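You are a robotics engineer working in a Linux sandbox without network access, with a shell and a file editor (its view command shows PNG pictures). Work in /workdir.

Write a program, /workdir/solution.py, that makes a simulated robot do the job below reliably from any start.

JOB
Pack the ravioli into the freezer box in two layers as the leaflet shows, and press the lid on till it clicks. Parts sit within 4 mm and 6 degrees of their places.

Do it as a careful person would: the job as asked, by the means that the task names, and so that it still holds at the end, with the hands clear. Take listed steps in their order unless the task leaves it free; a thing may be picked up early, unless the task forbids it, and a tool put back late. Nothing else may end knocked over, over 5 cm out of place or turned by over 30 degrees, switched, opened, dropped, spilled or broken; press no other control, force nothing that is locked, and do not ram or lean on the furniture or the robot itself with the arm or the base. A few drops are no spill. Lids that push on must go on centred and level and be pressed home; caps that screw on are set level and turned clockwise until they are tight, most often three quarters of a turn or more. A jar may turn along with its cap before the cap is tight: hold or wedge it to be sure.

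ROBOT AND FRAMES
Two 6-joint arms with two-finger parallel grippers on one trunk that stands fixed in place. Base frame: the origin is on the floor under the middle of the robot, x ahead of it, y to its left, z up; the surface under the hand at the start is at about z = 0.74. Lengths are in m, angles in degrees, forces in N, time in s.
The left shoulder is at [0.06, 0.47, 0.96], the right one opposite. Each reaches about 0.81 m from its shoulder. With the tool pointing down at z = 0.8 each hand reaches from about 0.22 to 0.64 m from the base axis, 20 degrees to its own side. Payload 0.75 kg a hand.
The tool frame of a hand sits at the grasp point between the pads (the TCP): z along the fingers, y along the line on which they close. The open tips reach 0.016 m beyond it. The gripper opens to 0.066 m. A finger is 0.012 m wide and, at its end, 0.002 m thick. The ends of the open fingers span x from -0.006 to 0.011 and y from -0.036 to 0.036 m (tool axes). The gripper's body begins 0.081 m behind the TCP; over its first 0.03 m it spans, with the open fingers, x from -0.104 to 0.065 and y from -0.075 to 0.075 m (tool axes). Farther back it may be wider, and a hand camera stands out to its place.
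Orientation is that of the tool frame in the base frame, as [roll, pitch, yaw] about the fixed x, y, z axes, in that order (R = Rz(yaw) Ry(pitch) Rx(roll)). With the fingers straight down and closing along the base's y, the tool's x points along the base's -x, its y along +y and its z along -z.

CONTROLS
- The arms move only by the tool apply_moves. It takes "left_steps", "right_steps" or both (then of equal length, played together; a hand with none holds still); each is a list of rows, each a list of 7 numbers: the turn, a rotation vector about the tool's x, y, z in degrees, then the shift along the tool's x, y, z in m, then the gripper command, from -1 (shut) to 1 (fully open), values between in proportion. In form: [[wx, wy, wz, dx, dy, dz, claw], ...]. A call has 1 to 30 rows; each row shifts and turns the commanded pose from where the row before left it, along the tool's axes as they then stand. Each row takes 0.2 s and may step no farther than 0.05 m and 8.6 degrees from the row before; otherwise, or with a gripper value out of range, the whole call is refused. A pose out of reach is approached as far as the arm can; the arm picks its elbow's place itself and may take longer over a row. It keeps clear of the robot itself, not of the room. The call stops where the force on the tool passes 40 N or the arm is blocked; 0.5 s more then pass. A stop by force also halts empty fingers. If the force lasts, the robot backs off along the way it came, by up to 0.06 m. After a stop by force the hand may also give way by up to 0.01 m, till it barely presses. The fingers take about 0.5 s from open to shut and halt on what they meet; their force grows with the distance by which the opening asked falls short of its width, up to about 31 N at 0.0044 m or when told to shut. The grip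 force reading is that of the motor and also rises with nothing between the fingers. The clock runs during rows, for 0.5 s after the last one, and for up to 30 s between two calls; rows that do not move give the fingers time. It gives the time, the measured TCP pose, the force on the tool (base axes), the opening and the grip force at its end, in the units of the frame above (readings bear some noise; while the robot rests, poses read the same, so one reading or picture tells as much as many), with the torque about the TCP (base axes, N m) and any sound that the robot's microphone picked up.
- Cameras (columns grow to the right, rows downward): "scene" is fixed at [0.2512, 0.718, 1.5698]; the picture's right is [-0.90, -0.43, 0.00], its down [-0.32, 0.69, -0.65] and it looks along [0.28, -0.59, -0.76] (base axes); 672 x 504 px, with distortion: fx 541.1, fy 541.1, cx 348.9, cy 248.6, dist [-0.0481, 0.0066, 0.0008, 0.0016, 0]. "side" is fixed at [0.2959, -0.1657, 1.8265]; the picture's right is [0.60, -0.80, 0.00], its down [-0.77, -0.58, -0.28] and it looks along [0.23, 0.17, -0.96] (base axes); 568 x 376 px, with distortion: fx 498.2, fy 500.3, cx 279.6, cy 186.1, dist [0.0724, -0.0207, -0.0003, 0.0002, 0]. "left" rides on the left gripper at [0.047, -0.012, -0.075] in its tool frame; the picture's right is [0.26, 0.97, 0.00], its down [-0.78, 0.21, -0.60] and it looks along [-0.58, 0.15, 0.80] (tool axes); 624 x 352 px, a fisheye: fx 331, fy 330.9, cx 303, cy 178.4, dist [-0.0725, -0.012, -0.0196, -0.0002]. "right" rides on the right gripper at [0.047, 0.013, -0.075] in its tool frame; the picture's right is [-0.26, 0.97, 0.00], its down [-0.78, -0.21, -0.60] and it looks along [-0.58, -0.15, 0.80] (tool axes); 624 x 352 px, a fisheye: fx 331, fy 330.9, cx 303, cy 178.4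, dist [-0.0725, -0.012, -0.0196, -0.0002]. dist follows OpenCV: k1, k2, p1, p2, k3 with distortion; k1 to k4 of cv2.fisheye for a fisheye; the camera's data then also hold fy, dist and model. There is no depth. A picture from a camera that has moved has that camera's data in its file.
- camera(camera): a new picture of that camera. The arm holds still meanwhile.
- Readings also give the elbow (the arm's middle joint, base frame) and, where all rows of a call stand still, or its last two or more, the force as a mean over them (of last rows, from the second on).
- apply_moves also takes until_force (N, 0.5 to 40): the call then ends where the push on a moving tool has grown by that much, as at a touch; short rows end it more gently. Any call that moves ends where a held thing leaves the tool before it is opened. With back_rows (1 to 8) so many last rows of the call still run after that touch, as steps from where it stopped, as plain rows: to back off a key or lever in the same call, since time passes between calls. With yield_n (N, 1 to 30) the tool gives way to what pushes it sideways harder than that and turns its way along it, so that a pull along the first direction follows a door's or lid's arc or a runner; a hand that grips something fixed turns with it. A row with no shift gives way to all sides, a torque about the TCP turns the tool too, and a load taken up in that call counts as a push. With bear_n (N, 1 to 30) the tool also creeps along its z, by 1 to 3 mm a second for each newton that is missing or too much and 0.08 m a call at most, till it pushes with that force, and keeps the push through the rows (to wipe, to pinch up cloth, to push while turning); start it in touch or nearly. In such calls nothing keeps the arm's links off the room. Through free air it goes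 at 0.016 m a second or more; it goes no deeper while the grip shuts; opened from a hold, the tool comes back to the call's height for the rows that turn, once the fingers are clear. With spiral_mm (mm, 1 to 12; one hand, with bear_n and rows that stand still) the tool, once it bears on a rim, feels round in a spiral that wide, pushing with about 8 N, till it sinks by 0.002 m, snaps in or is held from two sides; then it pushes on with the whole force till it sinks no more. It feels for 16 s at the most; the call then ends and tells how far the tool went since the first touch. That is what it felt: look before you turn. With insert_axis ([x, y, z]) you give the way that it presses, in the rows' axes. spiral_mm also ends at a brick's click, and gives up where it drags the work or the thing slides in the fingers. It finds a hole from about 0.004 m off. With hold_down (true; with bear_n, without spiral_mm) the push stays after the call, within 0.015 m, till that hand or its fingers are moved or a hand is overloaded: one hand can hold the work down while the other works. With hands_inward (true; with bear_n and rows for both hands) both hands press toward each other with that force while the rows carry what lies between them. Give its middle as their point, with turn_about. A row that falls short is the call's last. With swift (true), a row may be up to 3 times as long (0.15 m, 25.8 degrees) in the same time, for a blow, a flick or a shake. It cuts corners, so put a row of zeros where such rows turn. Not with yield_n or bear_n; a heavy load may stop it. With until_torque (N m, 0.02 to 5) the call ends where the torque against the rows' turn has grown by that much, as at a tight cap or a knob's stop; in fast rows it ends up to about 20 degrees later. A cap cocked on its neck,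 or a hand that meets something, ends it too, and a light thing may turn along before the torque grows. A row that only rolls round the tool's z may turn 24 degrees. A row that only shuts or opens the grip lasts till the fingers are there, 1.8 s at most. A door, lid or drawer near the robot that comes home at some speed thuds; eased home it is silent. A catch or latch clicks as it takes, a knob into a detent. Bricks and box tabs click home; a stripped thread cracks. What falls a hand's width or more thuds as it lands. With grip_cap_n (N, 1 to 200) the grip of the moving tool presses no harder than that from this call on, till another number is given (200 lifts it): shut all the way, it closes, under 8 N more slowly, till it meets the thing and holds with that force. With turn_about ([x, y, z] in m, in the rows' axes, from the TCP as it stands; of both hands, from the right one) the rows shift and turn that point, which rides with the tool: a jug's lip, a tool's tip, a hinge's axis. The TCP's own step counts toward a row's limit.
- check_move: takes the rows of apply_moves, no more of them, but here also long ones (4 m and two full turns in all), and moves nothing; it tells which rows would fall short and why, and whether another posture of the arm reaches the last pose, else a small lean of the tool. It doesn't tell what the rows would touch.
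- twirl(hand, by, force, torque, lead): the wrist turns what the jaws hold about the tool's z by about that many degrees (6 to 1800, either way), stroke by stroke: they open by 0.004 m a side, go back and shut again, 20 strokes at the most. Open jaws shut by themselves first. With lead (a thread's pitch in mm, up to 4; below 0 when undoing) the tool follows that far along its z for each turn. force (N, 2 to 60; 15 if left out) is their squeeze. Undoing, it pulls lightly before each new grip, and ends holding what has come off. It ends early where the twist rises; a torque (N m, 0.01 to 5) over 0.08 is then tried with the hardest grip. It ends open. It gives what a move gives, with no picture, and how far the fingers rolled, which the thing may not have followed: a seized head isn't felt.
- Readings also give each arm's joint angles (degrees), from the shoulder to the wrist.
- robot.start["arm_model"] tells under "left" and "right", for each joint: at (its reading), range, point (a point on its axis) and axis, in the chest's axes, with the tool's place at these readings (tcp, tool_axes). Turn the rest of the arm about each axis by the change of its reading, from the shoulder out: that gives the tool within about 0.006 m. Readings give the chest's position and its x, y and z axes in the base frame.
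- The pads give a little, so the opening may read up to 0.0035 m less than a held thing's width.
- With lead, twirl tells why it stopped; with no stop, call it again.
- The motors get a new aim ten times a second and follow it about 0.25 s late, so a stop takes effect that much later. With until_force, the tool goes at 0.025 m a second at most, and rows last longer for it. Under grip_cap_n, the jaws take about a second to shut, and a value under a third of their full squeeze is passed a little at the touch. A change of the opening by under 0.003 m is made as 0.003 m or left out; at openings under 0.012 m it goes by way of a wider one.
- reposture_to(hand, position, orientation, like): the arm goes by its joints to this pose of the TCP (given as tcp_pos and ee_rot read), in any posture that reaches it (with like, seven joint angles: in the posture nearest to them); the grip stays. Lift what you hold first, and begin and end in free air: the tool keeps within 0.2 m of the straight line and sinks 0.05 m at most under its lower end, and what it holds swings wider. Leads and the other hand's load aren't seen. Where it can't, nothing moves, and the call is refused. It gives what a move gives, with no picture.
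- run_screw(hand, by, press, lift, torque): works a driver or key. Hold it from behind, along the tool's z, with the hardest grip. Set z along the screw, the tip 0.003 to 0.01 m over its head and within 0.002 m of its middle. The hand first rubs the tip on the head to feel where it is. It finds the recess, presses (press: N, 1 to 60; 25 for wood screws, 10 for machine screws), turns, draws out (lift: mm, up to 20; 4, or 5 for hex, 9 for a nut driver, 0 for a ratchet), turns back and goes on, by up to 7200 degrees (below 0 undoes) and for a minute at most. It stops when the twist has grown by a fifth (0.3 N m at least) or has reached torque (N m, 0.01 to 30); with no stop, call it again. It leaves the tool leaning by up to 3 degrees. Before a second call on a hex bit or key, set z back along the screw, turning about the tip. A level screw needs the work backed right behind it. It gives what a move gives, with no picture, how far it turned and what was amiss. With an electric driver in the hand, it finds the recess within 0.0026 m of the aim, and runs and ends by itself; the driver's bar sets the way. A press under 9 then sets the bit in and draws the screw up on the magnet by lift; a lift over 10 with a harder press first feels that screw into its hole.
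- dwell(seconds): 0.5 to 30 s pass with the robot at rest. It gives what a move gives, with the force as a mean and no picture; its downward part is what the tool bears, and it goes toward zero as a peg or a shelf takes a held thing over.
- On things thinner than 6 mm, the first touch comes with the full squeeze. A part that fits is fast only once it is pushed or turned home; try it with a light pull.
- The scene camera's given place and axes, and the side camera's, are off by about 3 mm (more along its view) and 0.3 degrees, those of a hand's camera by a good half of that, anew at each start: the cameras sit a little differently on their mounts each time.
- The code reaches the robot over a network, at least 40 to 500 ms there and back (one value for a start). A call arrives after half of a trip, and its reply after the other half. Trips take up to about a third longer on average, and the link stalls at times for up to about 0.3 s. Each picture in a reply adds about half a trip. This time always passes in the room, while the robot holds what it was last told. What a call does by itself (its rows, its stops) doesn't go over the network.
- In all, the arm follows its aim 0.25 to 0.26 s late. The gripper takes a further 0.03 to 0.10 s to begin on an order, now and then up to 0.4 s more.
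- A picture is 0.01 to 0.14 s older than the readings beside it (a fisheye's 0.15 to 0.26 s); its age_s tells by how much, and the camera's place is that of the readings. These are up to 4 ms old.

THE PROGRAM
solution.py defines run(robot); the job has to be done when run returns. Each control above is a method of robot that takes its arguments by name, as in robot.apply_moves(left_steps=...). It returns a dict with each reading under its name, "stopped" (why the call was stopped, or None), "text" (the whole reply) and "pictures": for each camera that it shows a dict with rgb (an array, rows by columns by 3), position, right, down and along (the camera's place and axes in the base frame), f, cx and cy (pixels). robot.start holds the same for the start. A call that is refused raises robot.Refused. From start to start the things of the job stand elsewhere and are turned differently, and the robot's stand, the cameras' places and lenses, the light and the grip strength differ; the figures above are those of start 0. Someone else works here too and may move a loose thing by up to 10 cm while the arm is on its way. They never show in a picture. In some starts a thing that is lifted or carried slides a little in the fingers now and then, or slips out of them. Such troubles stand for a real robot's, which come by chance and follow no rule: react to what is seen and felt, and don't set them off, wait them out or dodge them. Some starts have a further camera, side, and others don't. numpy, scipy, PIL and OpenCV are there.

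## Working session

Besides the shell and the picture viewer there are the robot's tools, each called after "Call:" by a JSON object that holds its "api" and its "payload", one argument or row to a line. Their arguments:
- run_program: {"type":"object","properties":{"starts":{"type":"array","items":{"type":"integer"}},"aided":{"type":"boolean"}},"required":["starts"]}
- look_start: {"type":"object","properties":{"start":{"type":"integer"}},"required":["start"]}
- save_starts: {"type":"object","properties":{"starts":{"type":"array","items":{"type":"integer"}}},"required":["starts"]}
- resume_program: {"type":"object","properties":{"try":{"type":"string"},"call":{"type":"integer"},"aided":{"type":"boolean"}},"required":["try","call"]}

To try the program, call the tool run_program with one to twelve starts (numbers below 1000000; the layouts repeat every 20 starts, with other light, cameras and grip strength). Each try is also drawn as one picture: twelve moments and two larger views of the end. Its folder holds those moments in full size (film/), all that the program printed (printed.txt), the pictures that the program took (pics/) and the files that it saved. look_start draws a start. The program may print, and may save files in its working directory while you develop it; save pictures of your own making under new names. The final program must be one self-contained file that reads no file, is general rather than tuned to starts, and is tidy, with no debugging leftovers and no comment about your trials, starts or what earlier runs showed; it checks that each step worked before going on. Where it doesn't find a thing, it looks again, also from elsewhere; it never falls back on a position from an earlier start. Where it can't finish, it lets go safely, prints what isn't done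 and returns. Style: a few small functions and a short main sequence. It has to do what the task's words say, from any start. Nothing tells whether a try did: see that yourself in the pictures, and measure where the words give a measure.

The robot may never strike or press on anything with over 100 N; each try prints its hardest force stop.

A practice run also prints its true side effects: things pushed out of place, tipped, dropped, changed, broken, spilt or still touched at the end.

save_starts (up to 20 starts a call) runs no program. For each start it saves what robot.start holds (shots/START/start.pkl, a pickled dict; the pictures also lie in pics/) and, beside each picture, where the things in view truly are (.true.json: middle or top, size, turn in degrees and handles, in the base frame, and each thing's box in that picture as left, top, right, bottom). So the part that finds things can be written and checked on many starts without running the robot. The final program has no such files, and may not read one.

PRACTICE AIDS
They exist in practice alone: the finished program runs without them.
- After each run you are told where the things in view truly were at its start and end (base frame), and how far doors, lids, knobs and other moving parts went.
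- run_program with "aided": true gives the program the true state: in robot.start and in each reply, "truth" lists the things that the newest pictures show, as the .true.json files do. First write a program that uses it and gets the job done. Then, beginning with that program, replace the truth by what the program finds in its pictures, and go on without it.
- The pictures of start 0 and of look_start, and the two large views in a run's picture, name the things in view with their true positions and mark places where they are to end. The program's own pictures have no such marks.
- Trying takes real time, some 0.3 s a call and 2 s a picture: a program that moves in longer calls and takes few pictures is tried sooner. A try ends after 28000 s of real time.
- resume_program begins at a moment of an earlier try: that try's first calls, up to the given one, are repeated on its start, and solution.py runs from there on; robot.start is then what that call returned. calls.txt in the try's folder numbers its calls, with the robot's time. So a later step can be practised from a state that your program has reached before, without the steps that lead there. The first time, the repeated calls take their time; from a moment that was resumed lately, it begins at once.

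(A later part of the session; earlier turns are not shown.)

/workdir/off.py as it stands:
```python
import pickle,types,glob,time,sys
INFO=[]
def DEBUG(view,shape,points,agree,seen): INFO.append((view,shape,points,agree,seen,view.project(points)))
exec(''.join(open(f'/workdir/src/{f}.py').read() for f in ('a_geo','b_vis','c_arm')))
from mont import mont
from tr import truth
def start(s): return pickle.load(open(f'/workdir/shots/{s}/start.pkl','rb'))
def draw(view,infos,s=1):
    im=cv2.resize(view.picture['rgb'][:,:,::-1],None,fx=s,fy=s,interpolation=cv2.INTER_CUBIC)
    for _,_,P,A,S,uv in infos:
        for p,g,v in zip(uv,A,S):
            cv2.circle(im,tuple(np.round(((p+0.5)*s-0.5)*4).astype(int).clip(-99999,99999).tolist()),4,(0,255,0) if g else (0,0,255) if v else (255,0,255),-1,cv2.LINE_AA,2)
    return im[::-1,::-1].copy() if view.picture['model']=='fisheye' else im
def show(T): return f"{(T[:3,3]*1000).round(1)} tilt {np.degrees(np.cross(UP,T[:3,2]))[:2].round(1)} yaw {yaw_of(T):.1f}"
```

View /workdir/v/a.png

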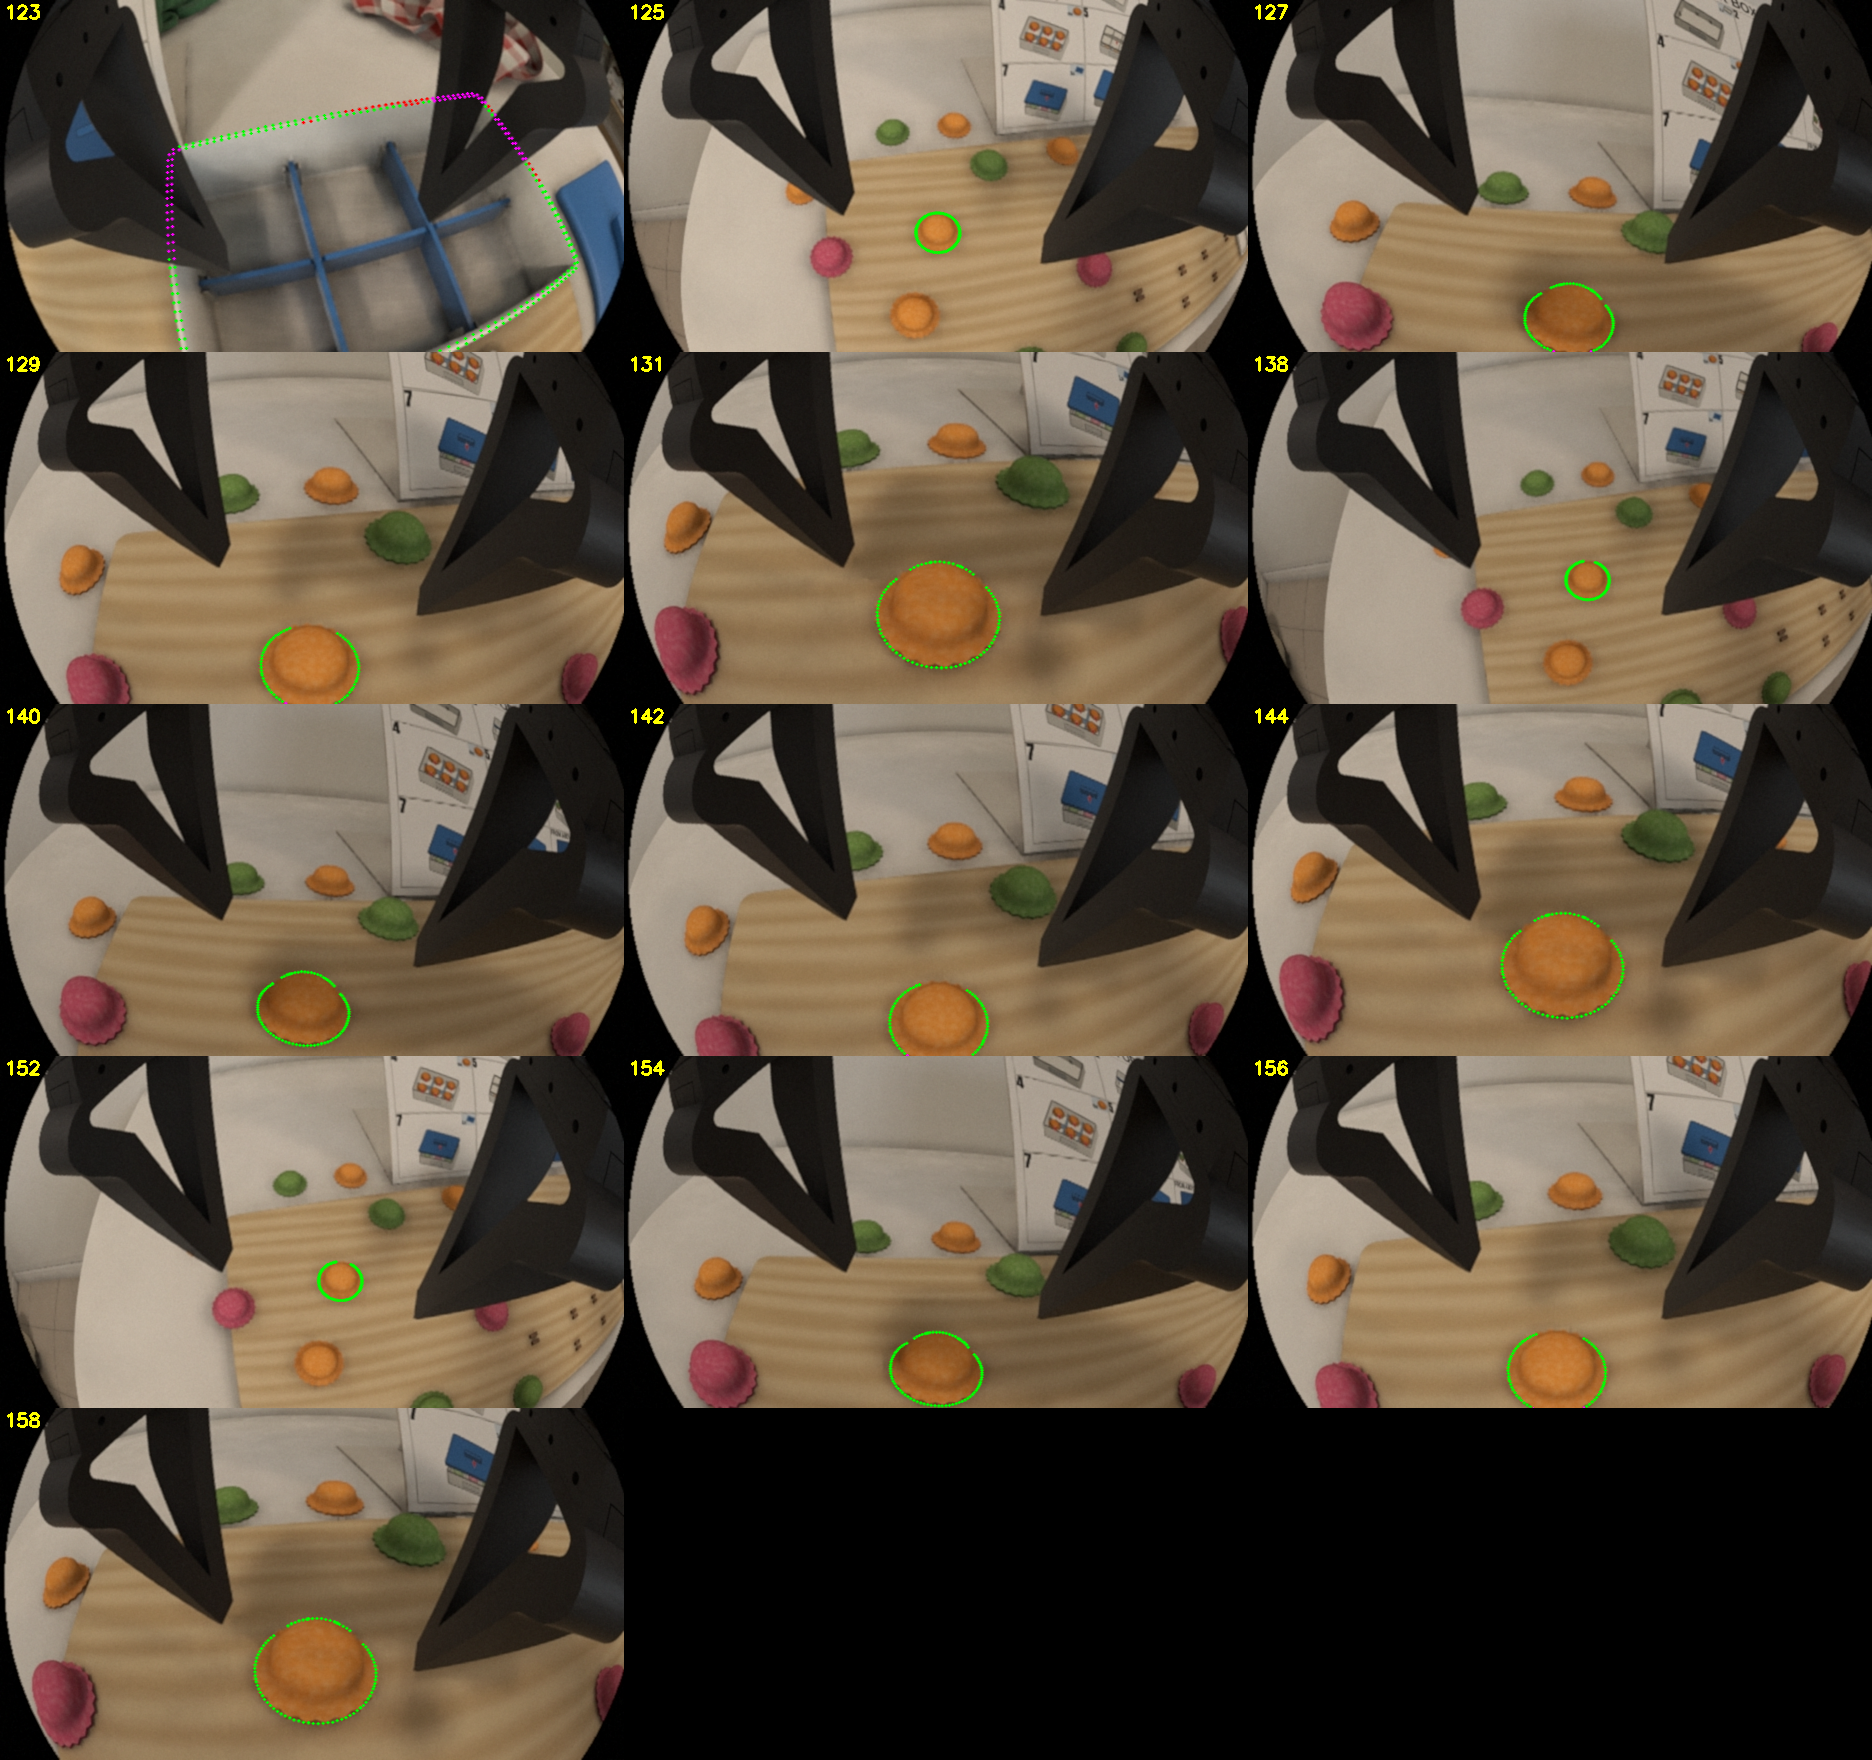

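```bash
cd /workdir && grep -n "" runs/012_start0/dev.txt | sed -n '/short2/,$p' | cut -c1-220 | head -130; python3 ov.py 012_start0 135-195
```

```text
148:== short2 call 114 clock 192.6
149:   INBOX long divider [-0.  0. 15.] tilt 0
150:   INBOX short divider [-32.    0.4  15. ] tilt 0
151:   INBOX short divider [30.  -1.5 15. ] tilt 0
152:      mv#115 l to [457.1 336.3 959. ] hd -18.6 lean -0.0 roll 0.0 off [0.1 0.9 1.4] r[-0.   0.2 -0. ] F[2.3, -1.2, -1.7] st 0.00
153:   spot#116 orange raviolo  [518.7 342.5 751.9] t[-0.  0.] y0.0 [0.03, 0.03, 1.0, 1.0, 0.8, 1.0, 0.83, 0.62] inn[-32.1  38.9  -5. ] TRUE [524 355 761] y-66 t0
154:      mv#117 l to [502.1 347.1 821.9] hd -15.5 lean 30.0 roll 0.0 off [-1.   1.4 -3.1] r[ 0.2  0.2 -0.2] F[0.4, -0.5, 1.7] st 0.00
155:   spot#118 orange raviolo NOT SEEN [518.7 342.5 751.9] t[-0.  0.] y0.0 [0.0, 0.0] inn[0. 0. 0.] TRUE [443 339 761] y-85 t0
156:TROUBLE the orange raviolo is not where it was
157:   grip#119 left 0.0660 {} -> w 0.0661 F 0.1 at [500.5 349.  817.9] hd -15.6 lean 29.6 roll 0.2
158:      mv#120 l to [500.5 349.  877.9] hd -15.6 lean 29.6 roll 0.2 off [ 2.3 -0.7  2.7] r[-0.2 -0.3  0. ] F[0.3, -0.3, -2.5] st 0.00
159:   grip#121 left 0.0660 {} -> w 0.0661 F 0.1 at [502.9 348.2 880.9] hd -15.6 lean 29.9 roll 0.1
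160:      mv#122 l to [457.1 336.3 959. ] hd -18.6 lean -0.0 roll 0.0 off [-2.3  0.  -1.2] r[0.2 0.  0.1] F[-4.5, 1.2, -1.3] st 0.00
161:   spot#123 orange raviolo  [600.5 312.6 752. ] t[-0.  0.] y-0.1 [0.0, 0.0, 1.0, 0.89, 1.0, 0.83, 0.81, 0.68] inn[51.4  6.7 -1.3] TRUE [605 321 761] y90 t0
162:      mv#124 l to [583.9 317.4 822. ] hd -16.2 lean 30.0 roll 0.0 off [-0.2 -2.7 -2.5] r[-0.2  0.6 -0.1] F[-0.1, 0.0, 1.9] st 0.00
163:   spot#125 orange raviolo  [607.6 322.6 752. ] t[-0.  0.] y-0.1 [0.97, 0.95, 0.93] inn[ 6.9 14.3  2.8] TRUE [605 321 761] y90 t0
164:      mv#126 l to [590.9 327.4 822. ] hd -16.3 lean 30.0 roll 0.0 off [1.7 0.1 1.3] r[ 0.3 -0.3  0.1] F[0.4, 0.3, -2.6] st 0.00
165:   spot#127 orange raviolo  [608.8 321.4 752. ] t[-0.  0.] y-0.4 [0.83, 0.94, 0.93, 0.07] inn[ 0.3 -1.4  1.9] TRUE [605 321 761] y90 t0
166:      mv#128 l to [608.8 321.4 812. ] hd -20.0 lean 15.0 roll 0.0 off [-2.3  0.5  0.3] r[ 0.2 -0.1 -0.6] F[-5.4, 0.6, 0.5] st 0.00
167:   spot#129 orange raviolo  [607.6 323.  752. ] t[-0.  0.] y-1.6 [0.96, 0.96, 0.98, 0.04] inn[-1.2 -1.5  0.7] TRUE [605 321 761] y90 t0
168:      mv#130 l to [607.6 323.  775. ] hd -21.2 lean 15.0 roll 0.0 off [-1.7  0.2 -1.4] r[-0.   0.5  0.4] F[0.5, -0.1, 1.7] st 0.00
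169:   spot#131 orange raviolo  [607.9 323.3 752.1] t[-0.  0.] y-2.3 [0.96, 0.96, 0.96] inn[-0.2  0.4  0.6] TRUE [605 321 761] y90 t0
170:      mv#132 l to [607.9 323.3 757.1] hd -21.9 lean 15.0 roll 0.0 off [-1.  -0.2  0.5] r[-0.1  0.1 -0.1] F[-1.2, 0.2, 0.8] st 0.00
171:   grip#133 left 0.0000 {'grip_cap_n': 3} -> w 0.0319 F 2.5 at [608.3 324.4 757.8] hd -21.9 lean 15.3 roll 0.0
172:      mv#134 l to [608.3 324.4 787.8] hd -21.9 lean 15.3 roll 0.0 off [ 0.7  0.5 -2. ] r[0.1 0.1 0.2] F[1.2, 0.8, -2.9] st 0.00
173:   hand#135 orange raviolo sc 0.92 d[-0.4  0.2  0. ] r[-0.  0.  0.]
174:   hand#135 orange raviolo sc 0.93 d[-0.3  0.2  0.1] r[0.  0.9 0. ]
175:      mv#136 l to [392.6  -4.  778.8] hd -54.9 lean 15.0 roll 0.0 off [-2.   2.6 -4.6] r[ 1.2 -0.9 -0.5] F[1.4, 0.0, 0.0] st 0.00
176:      mv#137 l to [392.6  -4.  758.8] hd -54.9 lean 15.0 roll 0.0 off [ 1.9 -0.6  2. ] r[-0.2 -0.1  0. ] F[-3.4, 3.9, 1.4] st 0.00
177:   grip#138 left 0.0469 {} -> w 0.0471 F 0.0 at [394.1  -5.2 760.8] hd -54.9 lean 15.3 roll -0.3
178:      mv#139 l to [394.1  -5.2 800.8] hd -54.9 lean 15.3 roll -0.3 off [ 0.3  2.  -2. ] r[0.2 0.1 0.7] F[0.0, -1.2, -2.5] st 0.00
179:   grip#140 left 0.0660 {} -> w 0.0661 F 0.0 at [395.1  -3.  799.2] hd -54.6 lean 15.1 roll -0.0
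180:      mv#141 l to [457.1 336.3 959. ] hd -18.6 lean -0.0 roll 0.0 off [-0.9 -0.2 -0.7] r[-1.1  0.2 -0.3] F[0.4, -0.2, -2.0] st 0.00
181:== ferried call 141 clock 235.2
182:      mv#143 r to [392.9  -4.2 812. ] hd -180.0 lean -17.0 roll 0.0 off [ 0.9 -2.9 -5.6] r[-0.9 -0.7  0.4] F[0.3, 0.9, 1.7] st 0.00
183:   spot#144 orange raviolo  [396.3  -3.9 751.8] t[-0. -0.] y-0.3 [1.0, 1.0, 1.0, 0.02] inn[ 3.6  0.1 -0.4] TRUE [393  -6 761] y57 t0
184:      mv#145 r to [396.3  -3.9 774.8] hd -180.3 lean -17.0 roll 0.0 off [2.1 0.3 1.4] r[ 0.1  0.  -0.1] F[-2.4, -4.9, 1.4] st 0.00
185:   spot#146 orange raviolo  [396.6  -3.8 751.7] t[-0. -0.] y-0.6 [0.99, 1.0, 1.0, 0.03] inn[ 0.3  0.2 -0.2] TRUE [393  -6 761] y57 t0
186:      mv#147 r to [396.6  -3.8 756.7] hd -180.6 lean -17.0 roll 0.0 off [ 1.1 -3.1  1.3] r[-0.3 -0.  -0. ] F[-0.1, 0.2, 5.0] st 0.00
187:      mv#148 r to [396.6  -3.8 756.7] hd -180.6 lean -17.0 roll 0.0 off [1.6 0.1 1.7] r[ 0.2 -0.3 -0.5] F[-3.5, -5.8, 3.6] st 0.00
188:      mv#149 r to [396.6  -3.8 756.7] hd -180.6 lean -17.0 roll 0.0 off [-0.8  1.3 -0.8] r[0.2 0.2 0.5] F[0.9, 0.2, 1.5] st 0.00
189:      mv#150 r to [396.6  -3.8 756.7] hd -180.6 lean -17.0 roll 0.0 off [-4.6  1.3 -1.2] r[-0.5  0.1  0.5] F[-0.4, 1.2, -0.6] st 0.00
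190:      mv#151 r to [396.6  -3.8 756.7] hd -180.6 lean -17.0 roll 0.0 off [-0.8  1.3 -1. ] r[ 0.4  0.1 -0. ] F[0.4, 3.5, -1.1] st 0.00
191:      mv#152 r to [396.6  -3.8 756.7] hd -180.6 lean -17.0 roll 0.0 off [-0.4  1.3  1. ] r[-0. -0. -0.] F[0.1, 2.0, -1.8] st 0.00
192:   grip#153 right 0.0000 {'grip_cap_n': 3} -> w 0.0319 F 5.0 at [401.6  -6.3 758.9] hd -181.1 lean -17.2 roll 0.2
193:      mv#154 r to [401.6  -6.3 788.9] hd -181.1 lean -17.2 roll 0.2 off [-0.6 -1.6 -3.9] r[-0.2  0.  -0.2] F[1.2, 2.3, -2.8] st 0.00
194:   hand#155 orange raviolo sc 0.63 d[ 0.2 -0.1  0.5] r[0.  0.1 0. ]
195:   hand#155 orange raviolo sc 0.72 d[-0.  -0.2  1.2] r[0. 0. 0.]
196:      mv#156 r to [ 620.1 -364.9  822.2] hd -225.4 lean -17.0 roll 0.0 off [-0.8  2.1 -3.1] r[0.7 0.9 0.4] F[0.4, 0.7, 0.8] st 0.00
197:   hand#157 orange raviolo sc 0.82 d[-0.1 -0.1  0. ] r[0. 0. 0.]
198:   hand#157 orange raviolo sc 0.84 d[-0.2 -0.2  0.3] r[ 0.  -0.7  0. ]
199:   spot#157 box  [ 585.6 -299.   751.7] t[0.1 0. ] y89.5 [0.59, 0.59, 0.6, 0.42, 0.24, 0.23, 0.11, 0.14, 0.32, 0.17] inn[-0.6  0.9 -0.1] TRUE [ 579 -303  779] y-91 t0 E[ 1.1  0.2 -0.6 -1.9 -1.8  1.6]
200:      mv#158 r to [ 620.1 -364.9  788.2] hd -225.5 lean -16.9 roll -0.1 off [-0.5 -0.9 -1.6] r[-0.   0.3 -0. ] F[-0.3, 0.3, 0.9] st 0.00
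201:      mv#159 r to [ 620.1 -364.9  768.2] hd -225.5 lean -16.9 roll -0.1 off [1.5 0.5 1. ] r[ 0.  -0.3 -0.2] F[0.2, -0.1, 1.3] st 0.00
202:      mv#160 r to [ 620.1 -364.9  768.2] hd -225.5 lean -16.9 roll -0.1 off [-0.5  0.6 -1.2] r[ 0.  -0.1 -0.1] F[0.1, 0.6, 0.4] st 0.00
203:at [0.6 0.5 2.9] t[ 0.1 -0.2] y-135.2
204:   grip#161 right 0.0369 {} -> w 0.0369 F 0.1 at [ 618.6 -364.   765.6] hd -225.3 lean -16.8 roll -0.0
205:      mv#162 r to [ 618.6 -364.   830.6] hd -225.3 lean -16.8 roll -0.0 off [ 2.  -0.   1.6] r[-0.1 -0.1 -0.3] F[1.0, 0.6, -3.2] st 0.00
206:   grip#163 right 0.0660 {} -> w 0.0657 F 0.0 at [ 621.6 -363.7  835.1] hd -225.3 lean -17.1 roll -0.3
207:   spot#164 box  [ 585.6 -299.   751.7] t[ 0.1 -0. ] y89.5 [0.68, 0.68, 0.67, 0.52, 0.13, 0.48, 0.55, 0.13, 0.42, 0.41] inn[-0.1  0.4 -0.1] TRUE [ 579 -303  779] y-91 t0 E[ 1.1  0.2 -0.6 -1.9 -1.7  1.6]
208:   spot#165 orange raviolo  [ 616.4 -359.2  755.7] t[-0. -0.] y-46.3 [0.87, 0.87, 0.87] inn[-0.3  1.6 -0.6] TRUE [ 609 -364  765] y12 t0
209:laid [2.  0.7 0. ] t[0.  0.1] y-135.8
210:== laid call 165 clock 273.2
211:      mv#166 l to [457.1 336.3 959. ] hd -18.6 lean -0.0 roll 0.0 off [0.6 0.4 0. ] r[0.2 0.2 0.1] F[-3.4, 1.0, -1.1] st 0.00
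212:   spot#167 orange raviolo  [491.5 453.6 737.8] t[-18.2   2.3] y-0.5 [0.0, 0.0, 1.0, 1.0, 0.87, 0.87, 0.76] inn[-57.1 148.7 -14.3] TRUE [489 452 757] y-160 t22
213:      mv#168 l to [474.2 454.3 807.8] hd -2.2 lean 30.0 roll 0.0 off [-0.9 -3.6  0.6] r[-0.9  0.1  0.8] F[0.8, -0.6, 2.0] st 0.00
214:   spot#169 orange raviolo  [491.4 451.7 747.6] t[-21.8   5.2] y-1.1 [0.94, 0.91, 0.91, 0.88] inn[ 0.6 -2.7  9.8] TRUE [489 452 757] y-160 t22
215:      mv#170 l to [491.4 451.7 807.6] hd -90.0 lean 15.0 roll 0.0 off [-2.6 -1.2 -2.6] r[-0.   0.2 -0.4] F[0.5, -0.5, 2.0] st 0.00
216:   spot#171 orange raviolo  [491.8 451.5 747.7] t[-21.8   4.8] y-1.5 [0.97, 0.97, 0.97, 0.07] inn[ 0.4 -0.2  0.3] TRUE [489 452 757] y-160 t22
217:      mv#172 l to [491.8 451.5 770.7] hd -90.3 lean 15.0 roll 0.0 off [0.6 1.5 0.5] r[ 0.1 -0.4  0.3] F[0.6, -0.1, 2.1] st 0.00
218:   spot#173 orange raviolo  [491.7 451.5 747.9] t[-22.1   4.7] y-1.1 [0.99, 0.98, 0.98, 0.05] inn[-0.2  0.2  0.2] TRUE [489 452 757] y-160 t22
219:      mv#174 l to [491.7 451.5 752.9] hd -90.0 lean 15.0 roll 0.0 off [-1.4 -1.5 -0.1] r[-0.3  0.4 -0.1] F[-1.0, -0.8, 1.4] st 0.00
220:      mv#175 l to [491.7 451.5 752.9] hd -90.0 lean 15.0 roll 0.0 off [-1.1  0.2 -0.7] r[ 0.1  0.2 -0.2] F[-1.8, -0.3, -0.2] st 0.00
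221:      mv#176 l to [491.7 451.5 752.9] hd -90.0 lean 15.0 roll 0.0 off [3.1 0.2 1.4] r[ 0.1 -0.3  0.1] F[-1.4, 0.6, -1.2] st 0.00
222:      mv#177 l to [491.7 451.5 752.9] hd -90.0 lean 15.0 roll 0.0 off [ 1.3 -0.1  0.2] r[ 0.  -0.1  0.3] F[4.5, 0.7, -2.2] st 0.00
223:      mv#178 l to [491.7 451.5 752.9] hd -90.0 lean 15.0 roll 0.0 off [-0.3  0.3  0.6] r[ 0.1 -0.  -0. ] F[3.5, 0.5, -3.4] st 0.00
224:   grip#179 left 0.0000 {'grip_cap_n': 3} -> w 0.0315 F 4.2 at [489.9 452.2 754.3] hd -90.4 lean 14.9 roll -0.3
225:      mv#180 l to [489.9 452.2 784.3] hd -90.4 lean 14.9 roll -0.3 off [ 3.3  0.3 -0.2] r[-0.1 -0.6  0. ] F[1.0, 0.9, -3.2] st 0.00
226:   hand#181 orange raviolo sc 0.86 d[-0.2  0.2 -0. ] r[-0.  0.  0.]
227:   hand#181 orange raviolo sc 0.89 d[-0.2  0.3  0. ] r[-0.   0.5 -0. ]
228:      mv#182 l to [393.   -4.7 783.6] hd -54.9 lean 3.0 roll 0.0 off [ 2.7  3.3 -8.6] r[ 1.6 -0.5  0.1] F[-0.5, -1.4, 1.0] st 0.58
229:      mv#183 l to [393.   -4.7 763.6] hd -54.9 lean 3.0 roll 0.0 off [-0.1  0.3 -1. ] r[-0.   0.1  0.2] F[1.3, 0.5, 1.3] st 0.56
230:   grip#184 left 0.0465 {} -> w 0.0464 F 0.0 at [392.6  -4.2 761.1] hd -54.7 lean 2.9 roll -0.2
231:      mv#185 l to [392.6  -4.2 801.1] hd -54.7 lean 2.9 roll -0.2 off [ 0.3  0.  -0.4] r[0.1 0.1 0.2] F[1.6, -1.4, -2.6] st 0.61
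232:   grip#186 left 0.0660 {} -> w 0.0654 F 0.0 at [392.8  -4.3 801.6] hd -54.6 lean 2.9 roll -0.2
233:      mv#187 l to [457.1 336.3 959. ] hd -18.6 lean -0.0 roll 0.0 off [-1.5  1.1  0.9] r[-0.7  0.2 -0.1] F[0.9, -0.3, -2.9] st 0.00
234:== ferried call 187 clock 313.4
235:      mv#188 r to [392.9  -4.2 812. ] hd -180.0 lean -17.0 roll 0.0 off [ 0.3 -3.  -5.4] r[-1.2 -0.7  0.4] F[0.1, 0.5, 1.1] st 0.00
236:   spot#189 orange raviolo  [394.9  -2.7 751.9] t[-0. -0.] y-0.4 [1.0, 1.0, 1.0] inn[ 2.1  1.4 -0.2] TRUE [390  -5 761] y-124 t0
237:      mv#190 r to [394.9  -2.7 774.9] hd -180.4 lean -17.0 roll 0.0 off [ 3.4 -3.3  1. ] r[-0.   0.  -0.3] F[-3.8, -5.6, 2.5] st 0.00
238:   spot#191 orange raviolo  [395.   -2.7 751.9] t[-0. -0.] y-0.7 [1.0, 1.0, 1.0, 0.0] inn[ 0.1  0.1 -0. ] TRUE [390  -5 761] y-124 t0
239:      mv#192 r to [395.   -2.7 756.9] hd -180.7 lean -17.0 roll 0.0 off [ 1.3 -0.2  0.8] r[ 0.2 -0.5 -0.3] F[-2.5, -3.9, 2.2] st 0.00
240:      mv#193 r to [395.   -2.7 756.9] hd -180.7 lean -17.0 roll 0.0 off [0.8 0.2 0.3] r[ 0.1 -0.4  0. ] F[-0.9, -2.2, 0.8] st 0.00
241:   grip#194 right 0.0000 {'grip_cap_n': 3} -> w 0.0437 F 4.4 at [394.7  -2.7 756.6] hd -180.7 lean -17.0 roll 0.2
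242:Traceback (most recent call last):
243:  File "solution.py", line 852, in run
244:    try: _run(_Proxy(robot))
245:         ~~~~^^^^^^^^^^^^^^^
246:  File "solution.py", line 786, in run
247:    lay_raviolo(R,box,Thing(R,RAVIOLI['orange'],frame(relay)),np.array([x,y,FLOOR])); mark('laid')
248:    ~~~~~~~~~~~^^^^^^^^^^^^^^^^^^^^^^^^^^^^^^^^^^^^^^^^^^^^^^^^^^^^^^^^^^^^^^^^^^^^^
249:  File "solution.py", line 738, in lay_raviolo
250:    pick(arm, raviolo, inv(upright(raviolo.pose)) @ grasp, 0.034, 3)
251:    ~~~~^^^^^^^^^^^^^^^^^^^^^^^^^^^^^^^^^^^^^^^^^^^^^^^^^^^^^^^^^^^^
252:  File "solution.py", line 604, in pick
253:    raise Trouble(f"the {thing.shape.name} was not gripped")
254:<run_path>.Trouble: the orange raviolo was not gripped
255:
256:END clock 325.0
```

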